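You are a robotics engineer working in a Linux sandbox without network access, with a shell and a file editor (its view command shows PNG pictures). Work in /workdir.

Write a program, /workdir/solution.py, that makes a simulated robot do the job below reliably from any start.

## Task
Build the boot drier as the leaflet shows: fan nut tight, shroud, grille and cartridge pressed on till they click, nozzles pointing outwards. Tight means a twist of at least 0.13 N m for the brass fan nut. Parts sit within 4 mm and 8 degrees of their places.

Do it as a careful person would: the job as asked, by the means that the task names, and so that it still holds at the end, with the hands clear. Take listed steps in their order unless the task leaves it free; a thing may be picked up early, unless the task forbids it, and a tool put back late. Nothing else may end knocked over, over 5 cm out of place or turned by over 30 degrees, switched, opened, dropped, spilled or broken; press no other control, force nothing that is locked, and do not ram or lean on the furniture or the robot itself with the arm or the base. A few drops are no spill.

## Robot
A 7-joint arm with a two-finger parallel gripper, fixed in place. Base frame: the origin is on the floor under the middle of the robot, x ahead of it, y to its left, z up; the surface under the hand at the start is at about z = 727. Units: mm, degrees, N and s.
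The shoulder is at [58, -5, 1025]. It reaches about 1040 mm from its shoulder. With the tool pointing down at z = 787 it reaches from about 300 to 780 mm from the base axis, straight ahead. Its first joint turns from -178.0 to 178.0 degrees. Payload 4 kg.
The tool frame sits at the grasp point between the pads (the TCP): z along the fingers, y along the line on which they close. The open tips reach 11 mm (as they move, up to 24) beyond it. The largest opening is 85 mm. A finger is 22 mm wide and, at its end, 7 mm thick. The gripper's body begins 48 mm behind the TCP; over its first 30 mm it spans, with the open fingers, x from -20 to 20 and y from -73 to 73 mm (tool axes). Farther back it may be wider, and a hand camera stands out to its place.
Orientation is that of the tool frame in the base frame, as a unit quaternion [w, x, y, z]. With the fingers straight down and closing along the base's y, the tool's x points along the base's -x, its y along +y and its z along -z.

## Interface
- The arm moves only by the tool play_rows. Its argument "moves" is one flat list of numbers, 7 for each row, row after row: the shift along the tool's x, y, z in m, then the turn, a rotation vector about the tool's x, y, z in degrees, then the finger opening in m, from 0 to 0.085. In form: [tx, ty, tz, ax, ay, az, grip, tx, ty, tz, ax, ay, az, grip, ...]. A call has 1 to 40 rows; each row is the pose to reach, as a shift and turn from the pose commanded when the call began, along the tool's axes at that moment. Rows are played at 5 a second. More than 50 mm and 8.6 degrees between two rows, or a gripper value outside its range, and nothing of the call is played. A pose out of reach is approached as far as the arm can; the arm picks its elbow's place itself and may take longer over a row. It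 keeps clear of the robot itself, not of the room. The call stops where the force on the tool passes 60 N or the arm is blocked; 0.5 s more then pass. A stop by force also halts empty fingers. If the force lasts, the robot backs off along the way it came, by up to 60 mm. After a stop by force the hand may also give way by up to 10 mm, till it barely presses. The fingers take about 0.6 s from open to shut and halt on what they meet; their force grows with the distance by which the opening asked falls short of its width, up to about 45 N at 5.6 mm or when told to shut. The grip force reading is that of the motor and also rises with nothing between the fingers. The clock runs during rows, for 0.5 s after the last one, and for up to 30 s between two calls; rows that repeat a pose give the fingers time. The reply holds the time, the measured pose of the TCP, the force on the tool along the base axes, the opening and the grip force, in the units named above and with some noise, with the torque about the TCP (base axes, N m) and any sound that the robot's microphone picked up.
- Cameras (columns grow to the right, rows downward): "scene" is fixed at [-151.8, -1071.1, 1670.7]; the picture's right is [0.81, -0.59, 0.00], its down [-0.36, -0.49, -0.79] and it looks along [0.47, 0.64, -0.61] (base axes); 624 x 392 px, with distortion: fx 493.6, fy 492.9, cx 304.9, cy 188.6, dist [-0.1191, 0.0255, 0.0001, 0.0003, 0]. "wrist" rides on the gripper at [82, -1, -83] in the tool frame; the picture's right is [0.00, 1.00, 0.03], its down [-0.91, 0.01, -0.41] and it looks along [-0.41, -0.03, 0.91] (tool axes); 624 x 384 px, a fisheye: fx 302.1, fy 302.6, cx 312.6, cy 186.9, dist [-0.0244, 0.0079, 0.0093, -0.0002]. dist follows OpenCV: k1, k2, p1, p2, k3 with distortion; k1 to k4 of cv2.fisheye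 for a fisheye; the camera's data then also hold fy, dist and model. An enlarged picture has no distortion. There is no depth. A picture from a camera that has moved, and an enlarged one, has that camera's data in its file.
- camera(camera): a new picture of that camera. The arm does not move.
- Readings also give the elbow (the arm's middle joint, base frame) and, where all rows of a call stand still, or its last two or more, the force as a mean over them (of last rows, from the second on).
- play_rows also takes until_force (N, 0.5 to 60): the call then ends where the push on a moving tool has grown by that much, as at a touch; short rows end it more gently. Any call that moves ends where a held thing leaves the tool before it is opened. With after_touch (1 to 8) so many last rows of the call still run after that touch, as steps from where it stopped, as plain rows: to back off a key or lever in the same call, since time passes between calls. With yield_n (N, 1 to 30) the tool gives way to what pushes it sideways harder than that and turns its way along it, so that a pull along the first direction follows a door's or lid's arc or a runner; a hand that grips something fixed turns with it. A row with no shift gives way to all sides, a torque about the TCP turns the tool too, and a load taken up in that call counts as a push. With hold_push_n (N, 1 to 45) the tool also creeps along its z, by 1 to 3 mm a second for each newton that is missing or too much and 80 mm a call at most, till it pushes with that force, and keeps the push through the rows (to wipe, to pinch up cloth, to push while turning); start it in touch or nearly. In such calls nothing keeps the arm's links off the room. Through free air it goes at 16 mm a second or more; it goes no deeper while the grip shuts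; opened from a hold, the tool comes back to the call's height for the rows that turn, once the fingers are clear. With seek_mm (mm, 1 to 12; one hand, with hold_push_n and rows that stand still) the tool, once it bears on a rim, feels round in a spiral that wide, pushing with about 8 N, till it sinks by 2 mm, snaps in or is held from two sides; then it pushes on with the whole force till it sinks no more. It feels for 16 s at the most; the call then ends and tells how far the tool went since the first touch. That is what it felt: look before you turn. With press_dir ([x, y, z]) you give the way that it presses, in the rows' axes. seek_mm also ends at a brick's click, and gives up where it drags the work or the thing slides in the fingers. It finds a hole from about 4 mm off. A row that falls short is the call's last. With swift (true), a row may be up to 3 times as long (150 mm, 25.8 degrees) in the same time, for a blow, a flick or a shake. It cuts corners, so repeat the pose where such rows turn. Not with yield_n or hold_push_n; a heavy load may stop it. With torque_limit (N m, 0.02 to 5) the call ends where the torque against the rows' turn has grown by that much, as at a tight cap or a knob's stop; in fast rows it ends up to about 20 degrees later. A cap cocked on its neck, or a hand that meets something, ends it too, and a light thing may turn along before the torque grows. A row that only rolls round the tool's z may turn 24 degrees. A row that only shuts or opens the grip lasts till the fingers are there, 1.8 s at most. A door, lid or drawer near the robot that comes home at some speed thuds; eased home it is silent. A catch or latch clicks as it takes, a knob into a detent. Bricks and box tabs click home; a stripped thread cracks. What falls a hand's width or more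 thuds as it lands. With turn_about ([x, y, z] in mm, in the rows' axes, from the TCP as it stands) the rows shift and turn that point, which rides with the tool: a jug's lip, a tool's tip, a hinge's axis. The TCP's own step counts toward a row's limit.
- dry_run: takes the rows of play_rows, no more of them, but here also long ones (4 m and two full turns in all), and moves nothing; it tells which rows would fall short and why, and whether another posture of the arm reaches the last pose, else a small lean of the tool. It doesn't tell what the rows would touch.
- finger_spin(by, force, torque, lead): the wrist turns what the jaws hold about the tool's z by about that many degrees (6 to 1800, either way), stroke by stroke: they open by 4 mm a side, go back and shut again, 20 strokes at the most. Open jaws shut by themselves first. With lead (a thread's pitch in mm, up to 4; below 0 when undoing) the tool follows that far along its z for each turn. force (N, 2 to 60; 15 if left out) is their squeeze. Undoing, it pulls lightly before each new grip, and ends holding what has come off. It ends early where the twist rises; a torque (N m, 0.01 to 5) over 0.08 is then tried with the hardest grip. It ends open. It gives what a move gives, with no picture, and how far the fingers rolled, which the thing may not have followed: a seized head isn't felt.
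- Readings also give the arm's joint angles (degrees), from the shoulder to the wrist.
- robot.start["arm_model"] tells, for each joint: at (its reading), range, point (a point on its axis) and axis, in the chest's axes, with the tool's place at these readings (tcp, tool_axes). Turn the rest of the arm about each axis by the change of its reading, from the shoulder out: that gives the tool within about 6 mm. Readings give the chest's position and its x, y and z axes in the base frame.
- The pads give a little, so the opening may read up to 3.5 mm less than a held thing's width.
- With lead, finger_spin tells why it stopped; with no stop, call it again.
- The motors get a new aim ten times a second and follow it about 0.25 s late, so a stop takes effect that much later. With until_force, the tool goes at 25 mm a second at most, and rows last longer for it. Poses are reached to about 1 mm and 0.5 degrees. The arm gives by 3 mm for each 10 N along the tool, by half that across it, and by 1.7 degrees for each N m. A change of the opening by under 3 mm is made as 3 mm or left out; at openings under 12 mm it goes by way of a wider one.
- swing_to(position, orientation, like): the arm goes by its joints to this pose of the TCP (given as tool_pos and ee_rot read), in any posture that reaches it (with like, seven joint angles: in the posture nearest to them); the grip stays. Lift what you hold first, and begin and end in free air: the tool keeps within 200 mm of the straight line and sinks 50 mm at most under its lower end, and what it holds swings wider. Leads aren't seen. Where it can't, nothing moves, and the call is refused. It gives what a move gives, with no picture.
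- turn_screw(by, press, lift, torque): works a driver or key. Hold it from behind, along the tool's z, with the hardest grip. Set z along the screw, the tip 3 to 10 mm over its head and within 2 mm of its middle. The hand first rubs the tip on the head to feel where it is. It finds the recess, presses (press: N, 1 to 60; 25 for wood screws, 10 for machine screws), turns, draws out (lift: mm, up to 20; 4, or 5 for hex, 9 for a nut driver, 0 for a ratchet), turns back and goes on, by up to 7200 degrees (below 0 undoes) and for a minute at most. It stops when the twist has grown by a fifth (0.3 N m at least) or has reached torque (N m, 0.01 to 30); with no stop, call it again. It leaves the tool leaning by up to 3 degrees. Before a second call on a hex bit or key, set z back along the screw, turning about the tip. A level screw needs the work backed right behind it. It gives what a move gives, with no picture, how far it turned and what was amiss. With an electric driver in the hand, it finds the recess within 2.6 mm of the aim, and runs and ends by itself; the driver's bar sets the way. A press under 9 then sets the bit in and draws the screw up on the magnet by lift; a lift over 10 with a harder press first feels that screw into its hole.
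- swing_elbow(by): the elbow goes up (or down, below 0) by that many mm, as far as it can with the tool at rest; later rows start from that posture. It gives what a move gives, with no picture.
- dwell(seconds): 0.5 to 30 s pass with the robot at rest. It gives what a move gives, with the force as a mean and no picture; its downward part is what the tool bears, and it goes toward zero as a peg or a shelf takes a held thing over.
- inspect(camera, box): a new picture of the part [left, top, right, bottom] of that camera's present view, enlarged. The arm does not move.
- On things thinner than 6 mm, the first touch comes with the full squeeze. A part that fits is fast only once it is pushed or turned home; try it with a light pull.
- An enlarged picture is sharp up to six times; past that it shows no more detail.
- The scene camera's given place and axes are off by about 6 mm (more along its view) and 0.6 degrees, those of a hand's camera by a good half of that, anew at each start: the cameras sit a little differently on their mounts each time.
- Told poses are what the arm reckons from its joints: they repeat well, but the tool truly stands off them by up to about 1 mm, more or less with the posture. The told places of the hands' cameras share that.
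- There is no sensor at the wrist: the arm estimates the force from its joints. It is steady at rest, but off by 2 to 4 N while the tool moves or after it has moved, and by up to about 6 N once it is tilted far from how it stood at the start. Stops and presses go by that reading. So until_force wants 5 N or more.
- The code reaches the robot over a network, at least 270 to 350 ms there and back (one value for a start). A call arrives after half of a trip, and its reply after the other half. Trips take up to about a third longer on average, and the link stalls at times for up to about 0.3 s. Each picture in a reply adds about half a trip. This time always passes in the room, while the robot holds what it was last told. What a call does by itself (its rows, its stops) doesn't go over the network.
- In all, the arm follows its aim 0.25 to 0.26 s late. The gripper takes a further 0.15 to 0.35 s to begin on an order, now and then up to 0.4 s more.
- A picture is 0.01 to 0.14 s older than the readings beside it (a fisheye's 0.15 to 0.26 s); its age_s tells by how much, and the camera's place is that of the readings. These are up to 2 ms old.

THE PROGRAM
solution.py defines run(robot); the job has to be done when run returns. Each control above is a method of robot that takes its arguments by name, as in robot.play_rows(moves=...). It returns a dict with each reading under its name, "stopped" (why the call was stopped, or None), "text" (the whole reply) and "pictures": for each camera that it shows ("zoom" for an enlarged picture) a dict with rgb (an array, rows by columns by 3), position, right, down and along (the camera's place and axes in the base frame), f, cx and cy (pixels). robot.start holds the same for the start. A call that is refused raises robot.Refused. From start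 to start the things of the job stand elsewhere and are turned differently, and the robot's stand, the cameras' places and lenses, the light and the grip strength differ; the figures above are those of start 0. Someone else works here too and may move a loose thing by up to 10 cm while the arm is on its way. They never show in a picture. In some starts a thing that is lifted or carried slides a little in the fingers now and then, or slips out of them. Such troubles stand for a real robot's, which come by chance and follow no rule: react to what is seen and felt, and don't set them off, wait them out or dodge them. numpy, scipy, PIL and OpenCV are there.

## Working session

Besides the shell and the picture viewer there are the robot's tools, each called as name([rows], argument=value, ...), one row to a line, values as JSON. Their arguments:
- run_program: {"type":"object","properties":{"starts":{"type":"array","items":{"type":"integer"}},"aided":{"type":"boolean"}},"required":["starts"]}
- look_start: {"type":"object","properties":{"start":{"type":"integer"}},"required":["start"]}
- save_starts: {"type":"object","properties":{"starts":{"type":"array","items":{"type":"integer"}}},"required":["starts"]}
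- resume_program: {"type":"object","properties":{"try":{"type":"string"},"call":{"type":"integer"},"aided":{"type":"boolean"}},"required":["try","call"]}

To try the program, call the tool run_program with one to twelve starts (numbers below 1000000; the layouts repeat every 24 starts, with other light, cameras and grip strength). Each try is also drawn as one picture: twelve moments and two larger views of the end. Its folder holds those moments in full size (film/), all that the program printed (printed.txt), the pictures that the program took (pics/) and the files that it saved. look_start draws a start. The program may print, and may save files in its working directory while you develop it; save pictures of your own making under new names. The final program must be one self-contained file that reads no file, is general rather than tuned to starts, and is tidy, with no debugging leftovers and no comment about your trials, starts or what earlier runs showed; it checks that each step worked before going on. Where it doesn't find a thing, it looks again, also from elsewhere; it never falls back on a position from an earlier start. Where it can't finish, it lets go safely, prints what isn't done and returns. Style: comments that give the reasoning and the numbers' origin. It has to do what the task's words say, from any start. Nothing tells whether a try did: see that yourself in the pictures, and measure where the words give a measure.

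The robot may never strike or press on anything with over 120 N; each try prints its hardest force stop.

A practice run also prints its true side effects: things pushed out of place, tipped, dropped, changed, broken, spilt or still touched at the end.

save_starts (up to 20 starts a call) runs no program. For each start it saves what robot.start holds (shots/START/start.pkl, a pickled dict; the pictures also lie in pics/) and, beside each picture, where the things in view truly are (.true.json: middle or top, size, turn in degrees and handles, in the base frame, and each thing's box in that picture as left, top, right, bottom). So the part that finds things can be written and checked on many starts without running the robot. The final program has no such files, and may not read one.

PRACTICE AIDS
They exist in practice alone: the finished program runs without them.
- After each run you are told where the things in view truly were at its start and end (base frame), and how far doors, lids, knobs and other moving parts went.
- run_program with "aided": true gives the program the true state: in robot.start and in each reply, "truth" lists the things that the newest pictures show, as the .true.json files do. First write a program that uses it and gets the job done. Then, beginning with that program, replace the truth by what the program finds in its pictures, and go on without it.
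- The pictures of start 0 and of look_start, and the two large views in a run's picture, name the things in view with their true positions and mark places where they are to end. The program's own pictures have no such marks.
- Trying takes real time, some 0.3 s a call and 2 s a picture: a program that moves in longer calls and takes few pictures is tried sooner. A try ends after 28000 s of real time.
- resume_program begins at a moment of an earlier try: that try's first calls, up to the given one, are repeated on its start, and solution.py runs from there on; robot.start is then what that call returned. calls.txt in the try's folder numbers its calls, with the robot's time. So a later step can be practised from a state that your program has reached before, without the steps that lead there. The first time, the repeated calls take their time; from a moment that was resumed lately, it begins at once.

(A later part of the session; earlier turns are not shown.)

```bash
cd /workdir && cat src/h_job.py
```

```text
# ---------------------------------------------------------------------------
# Taking and putting.
# ---------------------------------------------------------------------------

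SEEN = 0.3  # the score above which a close view confirms a thing that is expected there
PUSHES = 18, 27, 36, 45, 45  # N, for a second each; a push fit takes up to about 42


class Handler(Scout):
    def __init__(self, robot):
        super().__init__(robot)
        self.puts = 0  # tries to put the load down since it was taken

    def reach(self, goal, stance):
        joints = nearest_posture(goal, stance.joints)
        if joints is None or not self.travel(goal, joints):
            self.scene.failures += [stance.tool] * 2
            raise Trouble('there is no clear way for the arm')

    def come_down(self, stance, thing, point):
        """Brings the open hand to a stance, corrected by a last look at the thing round a point. Gives the correction."""
        arm, scene = self.arm, self.scene
        arm.jaws(stance.opening)
        self.reach(stance.aside, stance)
        view = arm.picture(point, min(thing.kind.shape.radius, 50) + 30)
        # One view tells little of the height, and a thing that is pushed about keeps its own.
        trust = doubt((4, 4, 0.05), (0.02, 0.02, 0.5) if thing is scene.base else (0.5, 0.5, 5))
        where, score = fit(thing.kind, thing.pose, [view], scene.things(thing), (6, 3, 2), trust, thing.kind.marks)
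        change = where @ inverse(thing.pose)
        DBG('pick', view, [Thing(thing.kind, where)], score, apply(change, point) - point, gap(thing.pose, where)[1])
        # What is still believed to be there after a doubt has been confirmed from three sides, so less will do then.
        if score < SEEN / (1 + bool(thing.tries)) or length(apply(change, point) - point) > 5:
            thing.score, thing.tries = min(thing.score, LIKELY), thing.tries + 1
            self.unsure.append(point)
            raise Trouble(f'the {thing.kind.name} is not where it was seen')
        scene.move(thing, where)
        self.stance = stance
        self.check(arm.line(change @ blend(stance.tool, stance.aside, 0.95)))
        self.check(arm.line(change @ stance.tool, 25, until_force=10))
        return change

    def back_out(self):
        """Leaves the stance: with a load upwards, without one as the open hand came."""
        arm, stance, self.stance = self.arm, self.stance, None
        if stance:
            arm.relax()
            if not self.load:
                arm.jaws(stance.opening)
            way = (stance.above if self.load else stance.aside)[:3, 3] - stance.tool[:3, 3]
            done = (arm.pose - stance.tool)[:3, 3] @ way / HOVER ** 2
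            # A part that sticks must not lift the base with it.
            firm = 10 if self.load and self.scene.on_base(self.load) else 30
            stopped = arm.line(shift(*way * max(1 - done, 0)) @ arm.aim, 25, until_force=firm)
            if self.load and 'force' in str(stopped):
                self.stance = stance
                self.work_home()
                self.let_go()
            self.check(stopped)

    def grasp(self, plan):
        arm, part, width = self.arm, plan.part, plan.hold.width
        held = self.come_down(plan.pick, part, apply(plan.pick.tool, pinch(width))) @ plan.pick.tool
        arm.jaws(0)
        # The pads give, so the opening reads up to 3.5 mm short; and a part that is taken askew may square itself.
        if not 0.8 * width - 3.5 < arm.opening < width + 4:
            raise Trouble(f'the fingers did not get the {part.kind.name}')
        # Closing, the pads centre the part and make up for the hand's own small tilt.
        held = inverse(arm.pose) @ held
        held = shift(y=-apply(held, pinch(width))[1]) @ turn_about(pinch(width), aligning(held[:3, 1], (0, 1, 0))) @ held
        self.load, self.in_hand, self.width = part, held @ inverse(plan.hold.tool), width
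        self.puts = part.tries = 0

    def work_home(self):
        """Pushes the load on along its axis, turning it to and fro as far as its shape lets it."""
        where = self.arm.pose @ self.in_hand
        if where[2, 2] > 0.95 and self.load.kind not in CLICKING:
            self.arm.press(-where[:3, 2], [15], seconds=4, wriggle=12 if self.load.kind.folds == ROUND else 1.5, about=where[:3, 3])

    def let_go(self):
        self.load.pose, self.load = self.arm.pose @ self.in_hand, None
        self.back_out()

    def measure_load(self, view):
        where, score = in_fingers(self.load.kind, self.in_hand, self.width, view)
        DBG('held', None, None, score, (where - self.in_hand)[:3, 3], rotation_vector(where @ inverse(self.in_hand)))
        if score < SEEN:
            raise Trouble(f'the {self.load.kind.name} is not in the fingers as it should be')
        self.load.pose, self.in_hand = self.arm.pose @ where, where

    def take_aim(self, seat, goal):
        """Measures the load and the seat in one picture, so that the errors of arm and camera cancel. Gives the goal."""
        arm, scene, support = self.arm, self.scene, seat.support
        view = arm.picture((apply(goal, seat.depth * UP) + self.load.middle) / 2, 85)
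        self.measure_load(view)
        others = scene.things(support)
        if seat.depth and len(view.contour(support.kind.marks, support.pose, others)[0]) > 25:
            # From close by so little shows that a wide search could take a wall's one edge for the other.
            for reaches in [(2, 1.5, 1)] if self.stance else [(5, 3, 1.5, 1), (12, 8, 5, 3, 1.5, 1)]:
                where, score = fit(support.kind, support.pose, [view], others, reaches, standing(support), support.kind.marks)
                if score > LIKELY:
                    break
            DBG('seat', view, [self.load, Thing(support.kind, where)], score, apply(where @ inverse(support.pose) @ goal, seat.depth * UP) - apply(goal, seat.depth * UP), rotation_vector(where @ inverse(support.pose)))
            if score > SEEN:
                scene.move(support, where)
            elif not self.stance:  # from close by, the load may well hide too much
                self.puts += 1
                self.unsure.append(scene.base.middle)
                raise Trouble(f'the {support.kind.name} is not where it was seen')
        return seat.nearest(goal)

    def put(self, seat, stance):
        """Puts the load in a seat, unless it proves to have slid so far that the stance does not suit it any more."""
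        arm, scene, part = self.arm, self.scene, self.load

        def tool_at(height):
            return shift(*seat.upward * height) @ goal @ inverse(self.in_hand)

        def short():
            self.check()
            return (part.pose - goal)[:3, 3] @ seat.upward

        self.puts += 1
        self.reach(stance.above, stance)
        goal = self.take_aim(seat, stance.part)
        if np.any(np.greater(gap(tool_at(0), stance.tool), (6, 5))):
            self.puts -= 0.5
            return
        self.stance = stance
        self.check(arm.line(tool_at(HOVER - 3)))
        self.check(arm.line(tool_at(seat.depth + 5), 25, until_force=10))
        goal = self.take_aim(seat, goal)
        self.check(arm.line(tool_at(seat.depth + 3)))
        arm.sounds = []
        arm.line(tool_at(-4), 12, until_force=8)
        if seat.depth and short() > seat.entered:  # it bears on the rim
            arm.press(-seat.upward, [10], seek_mm=3)
        if short() > max(seat.entered, 3):
            raise Trouble(f'the {part.kind.name} did not go in')
        clicks = seat.depth and part.kind in CLICKING
        if clicks and not arm.heard_click():  # if the hand goes on beyond the seat, the part slides in the fingers
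            arm.press(-seat.upward, PUSHES, short() + 3)
        for _ in range(2):
            if seat.depth and short() > 2:
                self.work_home()
        home, part.clicked = short() < 2.5, clicks and arm.heard_click()
        DBG('off', None, None, (inverse(goal) @ part.pose)[:3, 3], arm.sounds)
        self.let_go()
        part.places.append(goal)
        view = arm.picture(apply(goal, part.kind.shape.middle), 85)
        where, score = fit(part.kind, goal, [view], scene.things(part), (5, 3, 1.5), standing(part), part.kind.marks)
        DBG('done', view, [Thing(part.kind, where)], score, (inverse(goal) @ where)[:3, 3], rotation_vector(inverse(goal) @ where))
        # A round part that went home has less play in its seat than one picture has error.
        part.pose = goal if home and seat.depth and part.kind.folds == ROUND else where
        if seat.support is scene.mat or not (part.clicked or home and score > LIKELY and seat.holds(part.pose)):
            self.unsure.append(part.middle)


def in_fingers(kind, held, width, view):
    """Corrects a part's pose in the tool frame, and scores it. It can have slid between the pads, or squared itself to them."""
    def fitted(start, spread):
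        trust = doubt((spread, 1, spread), spread * np.array([0.5, 1, 0.5]), tool[:3, :3])
        where, score = fit(kind, tool @ start, [view], (), (5, 3, 1.5, 1), trust, kind.marks)
        evidence, where = Match(kind, where, [view], (), 1.5, kind.marks).evidence(), inverse(tool) @ where
        # By chance, another pose gains up to 10 points on the true one; and a wide swing is the less likely.
        return evidence - 10 * (spread > 1) - gap(where, held)[1] / 5, where, score

    tool = view.gripper.pose
    found = [fitted(held, 1)]
    if found[0][2] < SURE + 0.1:
        slides = [((x, 0, z), (0, angle, 0)) for x in range(-20, 21, 5) for z in range(-15, 31, 5) for angle in range(-77, 78, 7)
                  if np.hypot(x, z) + abs(angle) / 4 < 33]
        slides += [((0, 0, 0), (skew, 0, 0)) for skew in range(-24, 25, 4)]
        starts = [shift(*way) @ turn_about(pinch(width), angles) @ held for way, angles in slides]
        starts.sort(key=lambda start: -Match(kind, tool @ start, [view], (), 5, kind.marks).evidence(blur=1.5))
        found += [fitted(start, 3) for start in (held, *starts[:6])]
    return max(found, key=lambda one: one[0])[1:]


def standing(thing):
    """What is known of a thing that stands on another: its height and, but for the play of a spigot, its tilt."""
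    if thing.kind not in PEGS:
        return doubt((3, 3, 0.05), (0.02, 0.02, 0.5))
    tilt = 2.5 if thing.kind is NOZZLE else 0.8  # the snout weighs a nozzle down to one side
    return doubt((2, 2, 0.05), (tilt, tilt, 2), lever=apply(thing.pose, SPIGOT / 2 * UP) - thing.middle)


# ---------------------------------------------------------------------------
# The job.
# ---------------------------------------------------------------------------

TIGHT = 0.17  # N m: the task's 0.13 and the noise of two readings


class Fitter(Handler):
    def __init__(self, robot):
        super().__init__(robot)
        self.seats = []

    def persist(self, step, tries=10):
        """Does a step, and after trouble does it again once the hand is out and the place has been looked at."""
        for _ in range(tries):
            try:
                self.back_out()
                return step()
            except (Trouble, self.arm.robot.Refused) as trouble:
                print(f'Trouble: {trouble}')
                if self.stance:
                    self.scene.failures.append(self.stance.tool)
                    self.unsure.append(self.stance.part[:3, 3])
        raise Trouble('too many tries')

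    def review(self):
        """Looks at the places where something has gone wrong."""
        scene = self.scene
        while self.unsure:
            point = np.r_[self.unsure[0][:2], scene.level + (DECK + 30 if scene.over_base(self.unsure[0]) else 20)]
            self.arm.jaws(85)
            if scene.base.distance(point) < 30:
                self.inspect()
            self.study(point, 170)
            self.unsure = [other for other in self.unsure if length((other - point)[:2]) > 40]

    def inspect(self):
        """Measures the base and makes sure that what was built in is still there."""
        scene, views = self.scene, self.measure_base()
        for seat in self.seats:
            part = seat.part
            if part and not part.clicked and len(Match(part.kind, part.pose, views, scene.things(part), 2).points) > 80:
                starts = part.pose, seat.place
                where, score = best_fit(part.kind, starts, views, scene.things(part), (9, 6, 3, 2), standing(part) / 4)
                DBG('built', None, None, part.kind.name, score, (inverse(part.pose) @ where)[:3, 3], gap(part.pose, where)[1])
                if score > LIKELY and part.kind in PEGS:
                    part.pose = where
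                elif score < 0.2:
                    part.score = LIKELY
                    seat.empty()
                    self.unsure.append(part.middle)

    def set_down(self, *seats):
        """Takes the load towards the first of these seats that it can get to, or else to a rest."""
        obstacles, held = Obstacles(self.scene, self.load), Hold(0, inverse(self.in_hand), self.width)
        rests = obstacles.rests(self.load)
        for seat in (*seats, None) if self.puts < 4 else ():
            plan = obstacles.plan(self.load, seat, rests, held=held)
            if plan:
                return self.put(plan.seat, plan.place)
        self.set_down_by_touch(apply(self.scene.mat.pose, obstacles.spots(self.load)[0]))

    def set_down_by_touch(self, spot):
        """Lowers the load over a free spot until it touches, however it may hang in the fingers."""
        arm, part = self.arm, self.load
        self.hover(spot + (LONG.height + 35) * UP)  # if there is no way, right here will have to do
        above = arm.aim
        arm.line(shift(z=spot[2] + 25 - above[2, 3]) @ above, 25, until_force=6)
        self.load = None
        self.scene.parts.remove(part)
        self.unsure.append(arm.pose[:3, 3])
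        arm.jaws(85)
        self.check(arm.line(above))

    def carry(self, plan):
        DBG('plan', None, None, plan.part.kind.name, plan.cost, plan.hold.width, lean_of(plan.pick.tool), lean_of(plan.place.tool), plan.pick.opening, plan.place.opening, plan.seat.support.kind.name)
        self.grasp(plan)
        for seat in self.seats:
            if seat.part is plan.part:
                seat.empty()
        self.back_out()
        self.put(plan.seat, plan.place)

    def twist(self, nudge):
        """Tries the nut with the hardest grip. The arm's estimate holds steady at rest, so what it loses on opening was the twist."""
        arm = self.arm
        arm.jaws(0)
        arm.play([nudge @ arm.aim])
        arm.rest(1)
        loaded = arm.torque
        arm.jaws(self.stance.opening)
        arm.rest(1)
        DBG('twist', None, None, (loaded - arm.torque)[2])
        return (loaded - arm.torque)[2]

    def screw_on(self, seat, nut):
        """Turns the nut, stroke by stroke, until it bears the twist. A far nut is only reached by a leaning hand."""
        def turned(angle):
            return turn_about(seat.goals[0][:3, 3], -angle * seat.upward)

        arm, width = self.arm, GRIPS[NUT][0].width
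        stance = Obstacles(self.scene, nut).stroke(seat, width)
        if not stance:
            raise Trouble('the hand has no room to turn the nut')
        start = self.come_down(stance, self.scene.base, nut.middle) @ stance.tool
        arm.sounds = []
        for done in range(0, round(1.5 * THREAD * 360), STROKE):
            arm.jaws(width - 2)  # a light grip, which slips before the thread comes to harm
            stopped = arm.play([turned(angle) @ start for angle in np.linspace(0, STROKE, 13)[1:]], torque_limit=0.3)['stopped']
            if stopped:
                arm.aim = arm.pose
            arm.jaws(stance.opening)
            if (stopped or done > (THREAD - 1) * 360) and any(self.twist(turned(angle)) > TIGHT for angle in (1.2, 2.4)):
                break
            self.check(arm.line(start))
        else:
            nut.tries += 1
            raise Trouble('the fan nut does not come tight')
        DBG('tight', None, None, done, arm.sounds)
        self.back_out()
        nut.pose = shift(*-THREAD * seat.upward) @ seat.goals[0]

    def press_home(self, seat, part):
        """Pushes on a part's top with the finger tips, harder than a grip on its sides can."""
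        arm, opening, obstacles = self.arm, CLICKING[part.kind], Obstacles(self.scene, part)
        for lean in (0, 8, 16, 24):
            # A leaning tip touches with its corner, so that is brought over the middle.
            hold = shift(z=part.kind.height + seat.depth + 3) @ turn(y=180 + lean) @ shift(min(lean, 10), 0, -finger_reach(opening))
            stance = obstacles.best_stance(part.kind, seat.goals, Hold(0, hold, opening), seat.upward)
            if stance:
                break
        else:
            raise Trouble(f'the hand has no room to press the {part.kind.name}')
        tool = self.come_down(stance._replace(opening=opening), self.scene.base, part.middle) @ stance.tool
        arm.sounds = []
        arm.line(shift(*-(seat.depth + 8) * seat.upward) @ tool, 12, until_force=8)
        arm.press(-seat.upward, (*PUSHES, 53))
        short = (arm.pose - tool)[:3, 3] @ seat.upward + seat.depth + 3
        DBG('pressed', None, None, short, arm.sounds)
        if not arm.heard_click() and abs(short) > 2:
            part.tries += 1
            raise Trouble(f'the {part.kind.name} does not click home')
        self.back_out()

    def fill_seat(self):
        """Fills the first empty seat, by as many moves as it takes to turn or free a part for it."""
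        scene = self.scene
        for _ in range(12):
            if not self.load:
                self.review()
            seat = self.empty_seats()[0]
            if self.load:
                self.set_down(*[seat] * (seat.kind is self.load.kind and self.puts < 2))
                continue
            # What won't come home at the second try is taken out and put in afresh.
            part = next((part for part in scene.loose(seat.kind) if seat.holds(part.pose) and part.tries < 2), None)
            if part:
                if part.kind is NUT:
                    self.screw_on(seat, part)
                elif part.kind in CLICKING and not part.clicked:
                    self.press_home(seat, part)
                    part.pose = seat.nearest(part.pose)
                return seat.fill(part)
            plan = next_move(scene, self.empty_seats())
            if not plan:
                for part in scene.loose(seat.kind):
                    part.score = min(part.score, LIKELY)
                self.arm.jaws(85)
                self.search([seat.kind], (np.random.uniform(380, 520),))
                plan = next_move(scene, self.empty_seats())
            if not plan:
                raise Trouble(f'no {seat.kind.name} was found that the hand can take')
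            self.carry(plan)
        raise Trouble('the moves lead nowhere')

    def empty_seats(self):
        return [seat for seat in self.seats if not seat.part]

    def build(self):
        self.persist(self.survey, 3)
        self.unsure = []
        self.seats = leaflet(self.scene.base)
        for _ in range(2 * len(self.seats)):
            self.persist(self.fill_seat)
            if not self.empty_seats():
                self.arm.jaws(85)
                self.persist(self.inspect, 2)
            if not self.empty_seats():
                break

    def withdraw(self):
        for _ in range(6):
            if self.load:
                self.set_down()
        # The drier is 290 mm tall; the hand ends well above that, and nearer to the robot.
        if self.scene and not any(self.hover((430, y, self.scene.level + z)) for z in (440, 390) for y in (0, 200, -200)):
            raise Trouble('there is no clear way for the arm')


def run(robot):
    fitter = Fitter(robot)
    for stage in (fitter.build, lambda: fitter.persist(fitter.withdraw, 5)):
        try:
            stage()
        except Trouble as trouble:
            print(f'Giving up: {trouble}')
    left = [seat.kind.name for seat in fitter.empty_seats()] if fitter.seats else ['everything']
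    print(f'Not fitted: {", ".join(left)}.' if left else 'The boot drier is built.')
```

```bash
cd /workdir && cat src/a_geometry.py src/b_parts.py; cat dev/tail.py
```

```text
import collections
import copy
import functools
import itertools

import cv2
import numpy as np
from scipy import linalg, ndimage, sparse, spatial
from scipy.sparse import csgraph
from scipy.spatial.transform import Rotation

# ---------------------------------------------------------------------------
# Geometry. Lengths are in mm, angles in degrees, poses are 4 x 4 matrices.
# ---------------------------------------------------------------------------

UP = np.array([0.0, 0.0, 1.0])


def length(v):
    return np.sqrt(np.einsum('...i,...i', v, v))


def unit(v):
    v = np.asarray(v, float)
    return v / np.maximum(length(v), 1e-9)[..., None]


def pose(axes=np.eye(3), place=(0, 0, 0)):
    T = np.eye(4)
    T[:3, :3], T[:3, 3] = axes, place
    return T


def shift(x=0.0, y=0.0, z=0.0):
    return pose(place=(x, y, z))


def turn(x=0.0, y=0.0, z=0.0):
    """The pose that turns by a rotation vector."""
    return pose(cv2.Rodrigues(np.radians([x, y, z]))[0])


def turn_about(point, vector):
    return shift(*point) @ turn(*vector) @ shift(*-np.asarray(point, float))


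def inverse(T):
    return pose(T[:3, :3].T, -T[:3, :3].T @ T[:3, 3])


def apply(T, points):
    return np.asarray(points, float) @ T[:3, :3].T + T[:3, 3]


def rotation_vector(T):
    return np.degrees(Rotation.from_matrix(T[:3, :3]).as_rotvec())


def angle_between(a, b):
    return np.degrees(np.arccos(np.clip(np.sum(unit(a) * unit(b), -1), -1, 1)))


def gap(A, B):
    """Distance and angle between two poses."""
    cosine = (np.trace(A[:3, :3].T @ B[:3, :3]) - 1) / 2
    return np.linalg.norm(A[:3, 3] - B[:3, 3]), np.degrees(np.arccos(np.clip(cosine, -1, 1)))


def aligning(a, b):
    """The shortest rotation vector that takes direction a to direction b."""
    return unit(np.cross(a, b)) * angle_between(a, b)


def blend(A, B, share):
    D = inverse(A) @ B
    return A @ shift(*D[:3, 3] * share) @ turn(*rotation_vector(D) * share)


def polygon(half, corner, count):
    """A closed line round a rectangle with rounded corners, with so many points on each corner."""
    angles = np.radians(np.linspace(0, 90, count))
    arcs = [np.multiply(sign, np.subtract(half, corner))
            + corner * np.c_[np.cos(angles + k * np.pi / 2), np.sin(angles + k * np.pi / 2)]
            for k, sign in enumerate(((1, 1), (-1, 1), (-1, -1), (1, -1)))]
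    return np.vstack(arcs + [arcs[0][:1]])


def outline(half, corner, step):
    """Evenly spaced points and their tangents on that line."""
    line = polygon(half, corner, 31)
    run = np.r_[0, np.cumsum(np.linalg.norm(np.diff(line, axis=0), axis=1))]
    count = 4 * max(3, round(run[-1] / step / 4))

    def at(s):
        s = s % run[-1]
        return np.c_[np.interp(s, run, line[:, 0]), np.interp(s, run, line[:, 1]), np.zeros(len(s))]

    s = (np.arange(count) + 0.5) * run[-1] / count
    return at(s), unit(at(s + 0.3) - at(s - 0.3))


def spaced(low, high, step):
    count = max(1, round((high - low) / step))
    return low + (np.arange(count) + 0.5) * (high - low) / count


class Solid:
    """A prism along z whose section is a rectangle with rounded corners (at most a circle).

    It may have a bore of the same kind right through it. A soft one has all its edges rounded.
    `rims` names the edges that show in a picture: T and B are the outer ones at the top and the
    bottom, t and b those of the bore, S is the outline of the sides.
    """

    def __init__(self, size, low, high, corner=0.0, bore=0.0, bore_corner=0.0, rims='TBStb',
                 frame=np.eye(4), soft=False):
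        self.half = np.r_[np.broadcast_to(size, 2), high - low] / 2
        self.corner, self.bore, self.bore_corner = corner, np.broadcast_to(bore, 2) / 2, bore_corner
        self.hollow = self.bore.any()
        self.rims, self.soft = rims, soft
        self.frame = frame @ shift(z=(low + high) / 2)
        self.into, self.radius = inverse(self.frame), np.linalg.norm(self.half)

    def own_distance(self, p):
        """Signed distance to the surface, for points in the solid's own frame."""
        def beyond(u, v):
            return np.hypot(np.maximum(u, 0), np.maximum(v, 0)) + np.minimum(np.maximum(u, v), 0)

        x, y, z = np.abs(p[..., 0]), np.abs(p[..., 1]), np.abs(p[..., 2])
        core = beyond(x - self.half[0] + self.corner, y - self.half[1] + self.corner)
        if self.soft:
            return beyond(core, z - self.half[2] + self.corner) - self.corner
        side = core - self.corner
        if self.hollow:
            inner = self.bore - self.bore_corner
            side = np.maximum(side, self.bore_corner - beyond(x - inner[0], y - inner[1]))
        return beyond(side, z - self.half[2])

    def hides(self, points, eye, depth):
        """Which lines of sight from the points to the eye run more than `depth` into the solid."""
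        p, eye = apply(self.into, points), apply(self.into, eye)
        way = unit(eye - p) + 1e-9
        half = self.half - depth
        a, b = (-half - p) / way, (half - p) / way
        enter = np.maximum(np.minimum(a, b).max(1), 0)
        leave = np.minimum(np.maximum(a, b).min(1), np.linalg.norm(eye - p, axis=1))
        hidden = leave > enter
        if hidden.any() and (self.corner or self.hollow):
            i = np.flatnonzero(hidden)
            s = enter[i, None] + (leave - enter)[i, None] * spaced(0, 1, 1 / (32 if self.hollow else 10))
            hidden[i] = self.own_distance(p[i, None] + s[..., None] * way[i, None]).min(1) < -depth
        return hidden

    def edges(self, step):
        """Rows of point, tangent and radius: a rounded edge shows that far beside its axis."""
        rows = []
        for letter in '' if self.soft else self.rims.replace('S', ''):
            if letter in 'TB':
                p, t = outline(self.half[:2], self.corner, step)
            elif self.hollow:
                p, t = outline(self.bore, self.bore_corner, step)
            else:
                continue
            p[:, 2] = self.half[2] if letter in 'Tt' else -self.half[2]
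            rows.append(np.c_[p, t, np.zeros(len(p))])
        core = self.half - self.corner * np.array([1, 1, self.soft])
        for axis in ((0, 1, 2) if self.soft else (2,)) if 'S' in self.rims else ():
            ends = [{-c, c} for c in core.round(6)]
            ends[axis] = spaced(-core[axis], core[axis], step)
            for sign in (1, -1) if self.corner else (1,):
                rows.append([[*p, *np.eye(3)[axis] * sign, self.corner] for p in itertools.product(*ends)])
        rows = np.vstack(rows) if rows else np.zeros((0, 7))
        return np.c_[apply(self.frame, rows[:, :3]), rows[:, 3:6] @ self.frame[:3, :3].T, rows[:, 6]]

    def hull(self):
        """The corners of a convex body that is nowhere more than 0.2 mm smaller than the solid."""
        count, rings = int(1.5 + 1.5 * np.sqrt(self.corner)), []
        for angle in np.linspace(0, np.pi / 2, count) if self.soft else [0]:
            inward, downward = self.corner * (1 - np.cos(angle)), self.soft * self.corner * (1 - np.sin(angle))
            ring = polygon(self.half[:2] - inward, self.corner - inward, count)[:-1]
            rings += [np.c_[ring, np.full(len(ring), sign * (self.half[2] - downward))] for sign in (1, -1)]
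        return apply(self.frame, np.vstack(rings))

    def skin(self, step):
        """Points on the outer surface."""
        ring = outline(self.half[:2], self.corner, step)[0]
        levels = np.linspace(-1, 1, int(2 * self.half[2] / step) + 2) * self.half[2]
        face = np.array(list(itertools.product(spaced(-self.half[0], self.half[0], step),
                                               spaced(-self.half[1], self.half[1], step), levels[[0, -1]])))
        p = np.vstack([ring + z * UP for z in levels] + [face[self.own_distance(face) < 0.01]])
        if self.soft:
            core = np.clip(p, self.corner - self.half, self.half - self.corner)
            p = core + self.corner * unit(p - core)
        return apply(self.frame, p)


def cylinder(diameter, low, high, bore=0.0, **more):
    return Solid(diameter, low, high, diameter / 2, bore, bore / 2, **more)


class Shape:
    """A rigid union of solids."""

    def __init__(self, solids, step=3.0):
        self.solids = solids
        self.edges = np.vstack([s.edges(step) for s in solids])
        self.hulls = [s.hull() for s in solids]
        self.balls = np.array([[*s.frame[:3, 3], s.radius] for s in solids])
        skin = np.vstack([s.skin(2 * step) for s in solids])
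        self.skin = skin[self.distance(skin) > -0.3]
        self.bounds = self.skin.min(0), self.skin.max(0)
        self.middle = np.mean(self.bounds, 0)
        self.corners = np.vstack(self.hulls)
        self.radius = np.linalg.norm(self.skin - self.middle, axis=1).max()

    def distance(self, points):
        return np.min([s.own_distance(apply(s.into, points)) for s in self.solids], 0)

    def hides(self, points, eye, depth=0.3):
        to_balls, hidden = self.balls[:, :3] - eye, np.zeros(len(points), bool)
        passes = np.sum(to_balls ** 2, 1) - (unit(points - eye) @ to_balls.T) ** 2 < self.balls[:, 3] ** 2
        for solid, near in zip(self.solids, passes.T):
            near = near & ~hidden
            if solid.half.min() > depth and near.any():
                hidden[near] = solid.hides(points[near], eye, depth)
        return hidden

    def contour(self, eye):
        """Points and tangents of the edges that an eye sees, all in the shape's frame."""
        p, t, radius = self.edges[:, :3], self.edges[:, 3:6], self.edges[:, 6:]
        sight = eye - p
        sight -= t * np.sum(sight * t, 1, keepdims=True)
        across = np.linalg.norm(sight, axis=1, keepdims=True)
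        sine = np.minimum(radius / np.maximum(across, 1e-6), 1)
        p = p + radius * (np.cross(t, unit(sight)) * np.sqrt(1 - sine ** 2) + unit(sight) * sine)
        # An edge that is seen nearly end on has no direction in the picture.
        seen = (np.linalg.norm(np.cross(t, unit(eye - p)), axis=1) > 0.15) & ~self.hides(p, eye)
        return p[seen], t[seen]


# ---------------------------------------------------------------------------
# The kit and the hand. All sizes were measured in enlarged pictures. A part's
# frame has its origin in the middle of its foot, with z up as it is built in.
# ---------------------------------------------------------------------------

ROUND = 0  # a symmetry: any turn about z


class Kind:
    """A sort of thing. `marks` are the sharp edges by which it is measured, `folds` its symmetry."""

    def __init__(self, name, solids, colour, folds, count=1, marks=None, step=3.0):
        self.name, self.colour, self.folds, self.count = name, colour, folds, count
        self.shape = Shape(solids, step)
        self.marks = Shape(marks, step) if marks else self.shape
        self.height = self.shape.bounds[1][2]


class Thing:
    def __init__(self, kind, where, score=0.0):
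        self.kind, self.pose, self.score = kind, where, score
        self.clicked = self.built_in = self.fetched = False
        self.tries = 0  # that have failed since it was last taken
        self.places = []  # the poses in which it has been put down

    @property
    def middle(self):
        return apply(self.pose, self.kind.shape.middle)

    @property
    def skin(self):
        return apply(self.pose, self.kind.shape.skin)

    def distance(self, points):
        return self.kind.shape.distance(apply(inverse(self.pose), points))


SOCKETS = [shift(x, y) for x in (-104, 104) for y in (-45, 45)]
SHAFT, WELL = shift(0, 28), shift(0, -52)
DECK, SOCKET_TOP, SPIGOT = 53.0, 74.0, 20.0
LEDGE = 50.7  # inside the shroud, for the filter
THREAD = 6.5  # the nut runs this far down the shaft, at 1 mm a turn (M6)


def base_solids(rims):
    return [Solid((310, 170), 0, DECK, 16, rims=rims),
            *(Solid(38, DECK, SOCKET_TOP, 4, 26.2, 1, 'TtB', place) for place in SOCKETS),
            cylinder(66, DECK, 60, 60.2, rims='Tt', frame=SHAFT),
            cylinder(30, DECK, 64, 21.4, rims='Tt', frame=WELL),
            cylinder(47, DECK, DECK + 0.3, rims=rims[:1], frame=SHAFT),
            cylinder(18, DECK, 59, rims='T', frame=SHAFT),
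            cylinder(8, 59, 85, rims='S', frame=SHAFT),
            cylinder(6, 85, 96, rims='TS', frame=SHAFT)]


def duct_solids(height):
    """The spigot, the body, and the socket in its top, on whose floor the airway shows as a dark square."""
    floor = height - SPIGOT
    return [FOOT, Solid(32, SPIGOT, height, 3, 26.2, 1, 'TBSt'), Solid(30, SPIGOT, floor, rims=''),
            Solid(20, floor - 0.1, floor, rims='T')]


FOOT = Solid(25.4, 0, SPIGOT, 2, 19.8, 0.5, 'BSb')
SNOUT = shift(z=52.4) @ turn(y=55)
BASE = Kind('base', base_solids('TBS'), 'blue', 1, marks=base_solids(''))
ROTOR = Kind('fan rotor', [cylinder(48, 0, 14, rims='TBS'), cylinder(18, 14, 26, 8.6, rims='TSt')], 'dark', ROUND, step=2)
# The nut's knurled side mirrors the room, so only its faces can be relied on.
NUT = Kind('fan nut', [cylinder(21.8, 0, 12.5, 7.4, rims=''), cylinder(20.8, 0, 12.5, 7.4, rims='TBt')], 'yellow', ROUND, step=1.2,
           marks=[cylinder(21.2, 0.4, 12, 7.4, rims=''), cylinder(20.8, 12, 12.5, 7.4, rims='Tt')])
SHROUD = Kind('shroud', [cylinder(58, 0, 68.5, 52.9), cylinder(53, LEDGE - 3, LEDGE, 43.8, rims='t')], 'green', ROUND)
FILTER = Kind('filter', [cylinder(50.7, 0, 9), cylinder(14, 9, 23)], 'light', ROUND, step=2)
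CARTRIDGE = Kind('cartridge', [cylinder(17, 0, 2, rims='B'), cylinder(19.4, 1.2, 10, rims='BS'), cylinder(26, 10, 32),
                               cylinder(22, 32, 34, rims='T')], 'purple', ROUND, step=1.5)
GRILLE = Kind('grille', [cylinder(51, 0, 6, rims='BS'), cylinder(58, 6, 20), cylinder(52, 20, 23, 44, rims='Tt'),
                         cylinder(12, 20, 23, rims='T')], 'grey', ROUND)
DISH = Kind('drip dish', [Solid((84, 58), 0, 16, 6, (78, 52), 3, 'TBSt'), Solid((78, 52), 0, 3, 3, 39.4, 1, 'b'),
                          Solid(44.6, 3, 10, 3, 39.4, 1, 'Tt')], 'grey', 2, 4)
LONG = Kind('long duct', duct_solids(116), 'grey', 4, 4)
SHORT = Kind('short duct', duct_solids(72), 'yellow', 4, 2)
NOZZLE = Kind('nozzle', [FOOT, Solid(32, SPIGOT, 50, 3), Solid((25, 34), -15.3, 68.7, 9, frame=SNOUT, soft=True)],
              'orange', 1, 4, step=2)
PEGS = (LONG, SHORT, NOZZLE)  # these have the square spigot
CLICKING = {SHROUD: 48, CARTRIDGE: 0, GRILLE: 41}  # with the opening at which both finger tips stand on the part's top
# In the order of search: once the boldly coloured parts are known, their edges mislead no more.
PARTS = (SHROUD, SHORT, NOZZLE, CARTRIDGE, NUT, GRILLE, DISH, LONG, FILTER, ROTOR)


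# The mat carries three wooden racks. Its frame lies in its top face, 12 mm over the table.
MAT_SIZE, MAT_HEIGHT = (884, 349), 12.0
DUCT_RACK, NOZZLE_RACK = shift(-312.5, 90), shift(247.5, 12.5)
DUCT_HOLES = [DUCT_RACK @ shift(x, y) for x in (-70, 0, 70) for y in (-35, 35)]
NOZZLE_HOLES = [NOZZLE_RACK @ shift(y=y) for y in (-112.5, -37.5, 37.5, 112.5)]
RACK_HOLES = DUCT_HOLES + NOZZLE_HOLES


def rack_solids(size, height, place, holes):
    return [Solid(size, 0, height, 3, rims='TB', frame=place),
            *(Solid(26.2, height - 0.1, height, 1, rims='T', frame=hole) for hole in holes)]


RACKS = (Kind('duct rack', rack_solids((186.6, 116.6), 14, DUCT_RACK, DUCT_HOLES), 'wood', 2),
         Kind('nozzle rack', rack_solids((46.6, 271.6), 18, NOZZLE_RACK, NOZZLE_HOLES), 'wood', 2))
WOOD = [*RACKS[0].shape.solids, *RACKS[1].shape.solids, Solid(41, 0, 10, 3, 20.4, 10.2, 'TBt', shift(387.5, -25))]
MAT = Kind('mat', [Solid(MAT_SIZE, -MAT_HEIGHT, 0, 11, rims='T'), *WOOD], None, 1, step=4,
           marks=[Solid(MAT_SIZE, -MAT_HEIGHT, 0, 11, rims=''), *WOOD])


def finger_reach(opening):
    """How far the tips lie beyond the TCP: they swing on 57 mm links, from 11 mm (open) to 24 mm."""
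    return min(np.sqrt(57.15 ** 2 - (opening / 2 - 4.9) ** 2) - 32, 24.5)


def pinch(opening):
    """The point of the tool frame about which a part is held."""
    return (finger_reach(opening) - 8) * UP


class Hand(Kind):
    """The gripper at an opening, with its cameras and the last link of the arm, in the tool frame."""

    BODY = [Solid((44, 56), -85, -48, 8), Solid((76, 86), -110, -72, 30), cylinder(80, -190, -105),
            cylinder(94, -350, -190), Solid((28, 34), -121, -82, frame=shift(-42)),
            Solid((44, 44), -116, -80, 5, frame=shift(85)), Solid((50, 24), -128, -100, frame=shift(52)),
            Solid((50, 90), -168, -136, 8, frame=shift(54))]

    def __init__(self, opening):
        y, tip, tips, links = opening / 2, finger_reach(opening), [], []
        for side in (np.eye(4), turn(z=180)):
            tips += [Solid((22, 7), tip - 38, tip, frame=side @ shift(y=y + 3.5)),
                     Solid((20, 8), tip - 48, tip - 6, frame=side @ shift(y=y + 9))]
            links += [self.link(side, (y + 7, tip - 44), (13, -79), 38),
                      self.link(side, (y + 20, tip - 50), (57 + opening / 12, -65 - 0.3 * opening), 28)]
        super().__init__('hand', self.BODY + tips + links, 'grey', 1, marks=tips + links, step=8)
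        self.tips, self.bulk = Shape(tips), Shape(self.BODY + links, 8)

    @staticmethod
    def link(side, a, b, width):
        way = np.subtract(b, a)
        frame = shift(0, *np.add(a, b) / 2) @ turn(x=np.degrees(np.arctan2(way[1], way[0]))) @ turn(y=90)
        return Solid((13, np.linalg.norm(way) + 13), -width / 2, width / 2, 6.5, frame=side @ frame)


hand = functools.lru_cache(None)(Hand)
HAND_HULL = hand(0).bulk.corners[spatial.ConvexHull(hand(0).bulk.corners).vertices]


# ======== development hooks (not in the final program) ========
import sys, pickle, time, contextlib, traceback
np.set_printoptions(precision=2, suppress=True, linewidth=200)
_S = dict(n=0, calls=0, t0=time.time(), clock=0, views=[], fitter=None)
def _draw(v, things):
    im = v.rgb.copy()
    for t in things:
        p, _ = v.contour(t.kind.shape, t.pose, [o for o in things if o is not t])
        for u in v.project(p): cv2.circle(im, tuple(np.round(u * 8).astype(int).tolist()), 7, (255, 0, 0) if t.kind.colour != 'orange' else (0, 0, 255), -1, cv2.LINE_AA, 3)
    return im
def DBG(tag, view, things, *a):
    if view is not None:
        _S['n'] += 1; tag = '%03d_%s' % (_S['n'], tag); cv2.imwrite('d%s.jpg' % tag, _draw(view, things)[..., ::-1]); tag += ' v%d' % (len(_S['views']) - 1)
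    if tag in ('plan', 'noplan', 'pull'):
        sc = _S['fitter'].scene; a0 = _S['fitter'].arm
        pickle.dump(dict(things=[(t.kind.name, t.pose, t.score, t.built_in) for t in sc.things()], strangers=sc.strangers.astype(np.float16), err=a0.mount_error, white=a0.white, lens=a0.lens, mount=a0.mount), open('state%d.pkl' % _S['calls'], 'wb'))
    print('#%d %.0fs/%.0f' % (_S['calls'], _S['clock'], time.time() - _S['t0']), tag, *[round(float(x), 2) if isinstance(x, (float, np.floating)) else x for x in a], flush=True)
class _Spy:
    def __init__(s, r): s.r = r; s.start = r.start; s.Refused = r.Refused; s.f = open('moves.txt', 'w')
    def __getattr__(s, name):
        def call(**k):
            try: r = getattr(s.r, name)(**k)
            except s.Refused as e: print('REFUSED', name, e, np.round(k.get('like', 0)), _S['fitter'].arm.joints, flush=True); raise
            _S['calls'] += 1; _S['clock'] = r.get('clock', _S['clock']); m = k.pop('moves', None)
            if name not in ('inspect', 'camera'):
                std = ('clock', 'tool_pos', 'ee_rot', 'wrist_force', 'ft_torque', 'opening', 'finger_force', 'joint angles', 'elbow', 'chest position', 'chest axes', 'text', 'pictures', 'truth', 'mean force')
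                print(_S['calls'], _S['clock'], name, k if name != 'swing_to' else '', '%d %s' % (len(m) // 7, np.array(m[-7:]) * [1e3, 1e3, 1e3, 1, 1, 1, 1e3]) if m else '', '->', r['tool_pos'], 'F', r['wrist_force'], 'T', r['ft_torque'], r['opening'], 'q', np.round(r['joint angles']), {a: str(b).replace('the force on the tool changed by as much as was asked; the commanded pose now lies on the row\'s line, as far along as the tool got', 'FORCE') for a, b in r.items() if a not in std and b and not a.startswith(('joints allow', 'stopped in'))}, file=s.f, flush=True)
            return r
        return call
_p0 = Arm.picture
def _p1(self, *a):
    v = _p0(self, *a); f = _S['fitter']
    _S['views'].append(0)
    with open('views.pkl', 'ab') as out: pickle.dump(dict(jpg=cv2.imencode('.png', v.rgb)[1], told=v.told, frame=v.frame, f=v.f, centre=v.centre, white=v.white, tool=self.pose, opening=self.opening, call=_S['calls'],
                            things=[(t.kind.name, t.pose, t.score, t.built_in) for t in f.scene.things()] if f.scene else [], load=f.load and (f.scene.things().index(f.load), f.in_hand)), out)
    return v
Arm.picture = _p1
_i0 = Scout.__init__
def _i1(self, robot): _i0(self, robot); _S['fitter'] = self
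Scout.__init__ = _i1
_u0 = Scene.update
def _u1(self, views, *a):
    _u0(self, views, *a); DBG('update', None, None, len(views), 'base %.2f mat %.2f' % (self.base.score, self.mat.score), ' '.join('%s %.2f' % (p.kind.name.replace('fan ', '')[:3], p.score) for p in self.parts if not p.built_in and p.score < .65), 'MISSING', [k.name for k in PARTS if self.missing(k)])
Scene.update = _u1
_n0 = next_move
def next_move(scene, seats):
    plan = _n0(scene, seats)
    if not plan: DBG('noplan', None, None, seats[0].kind.name)
    return plan
_run = run
def run(robot):
    with contextlib.redirect_stdout(open('out.txt', 'w')):
        try: _run(_Spy(robot))
        except Exception: print('CRASH', traceback.format_exc())
        finally: DBG('end', None, None, __import__('resource').getrusage(0).ru_maxrss // 1024, 'MB')
```

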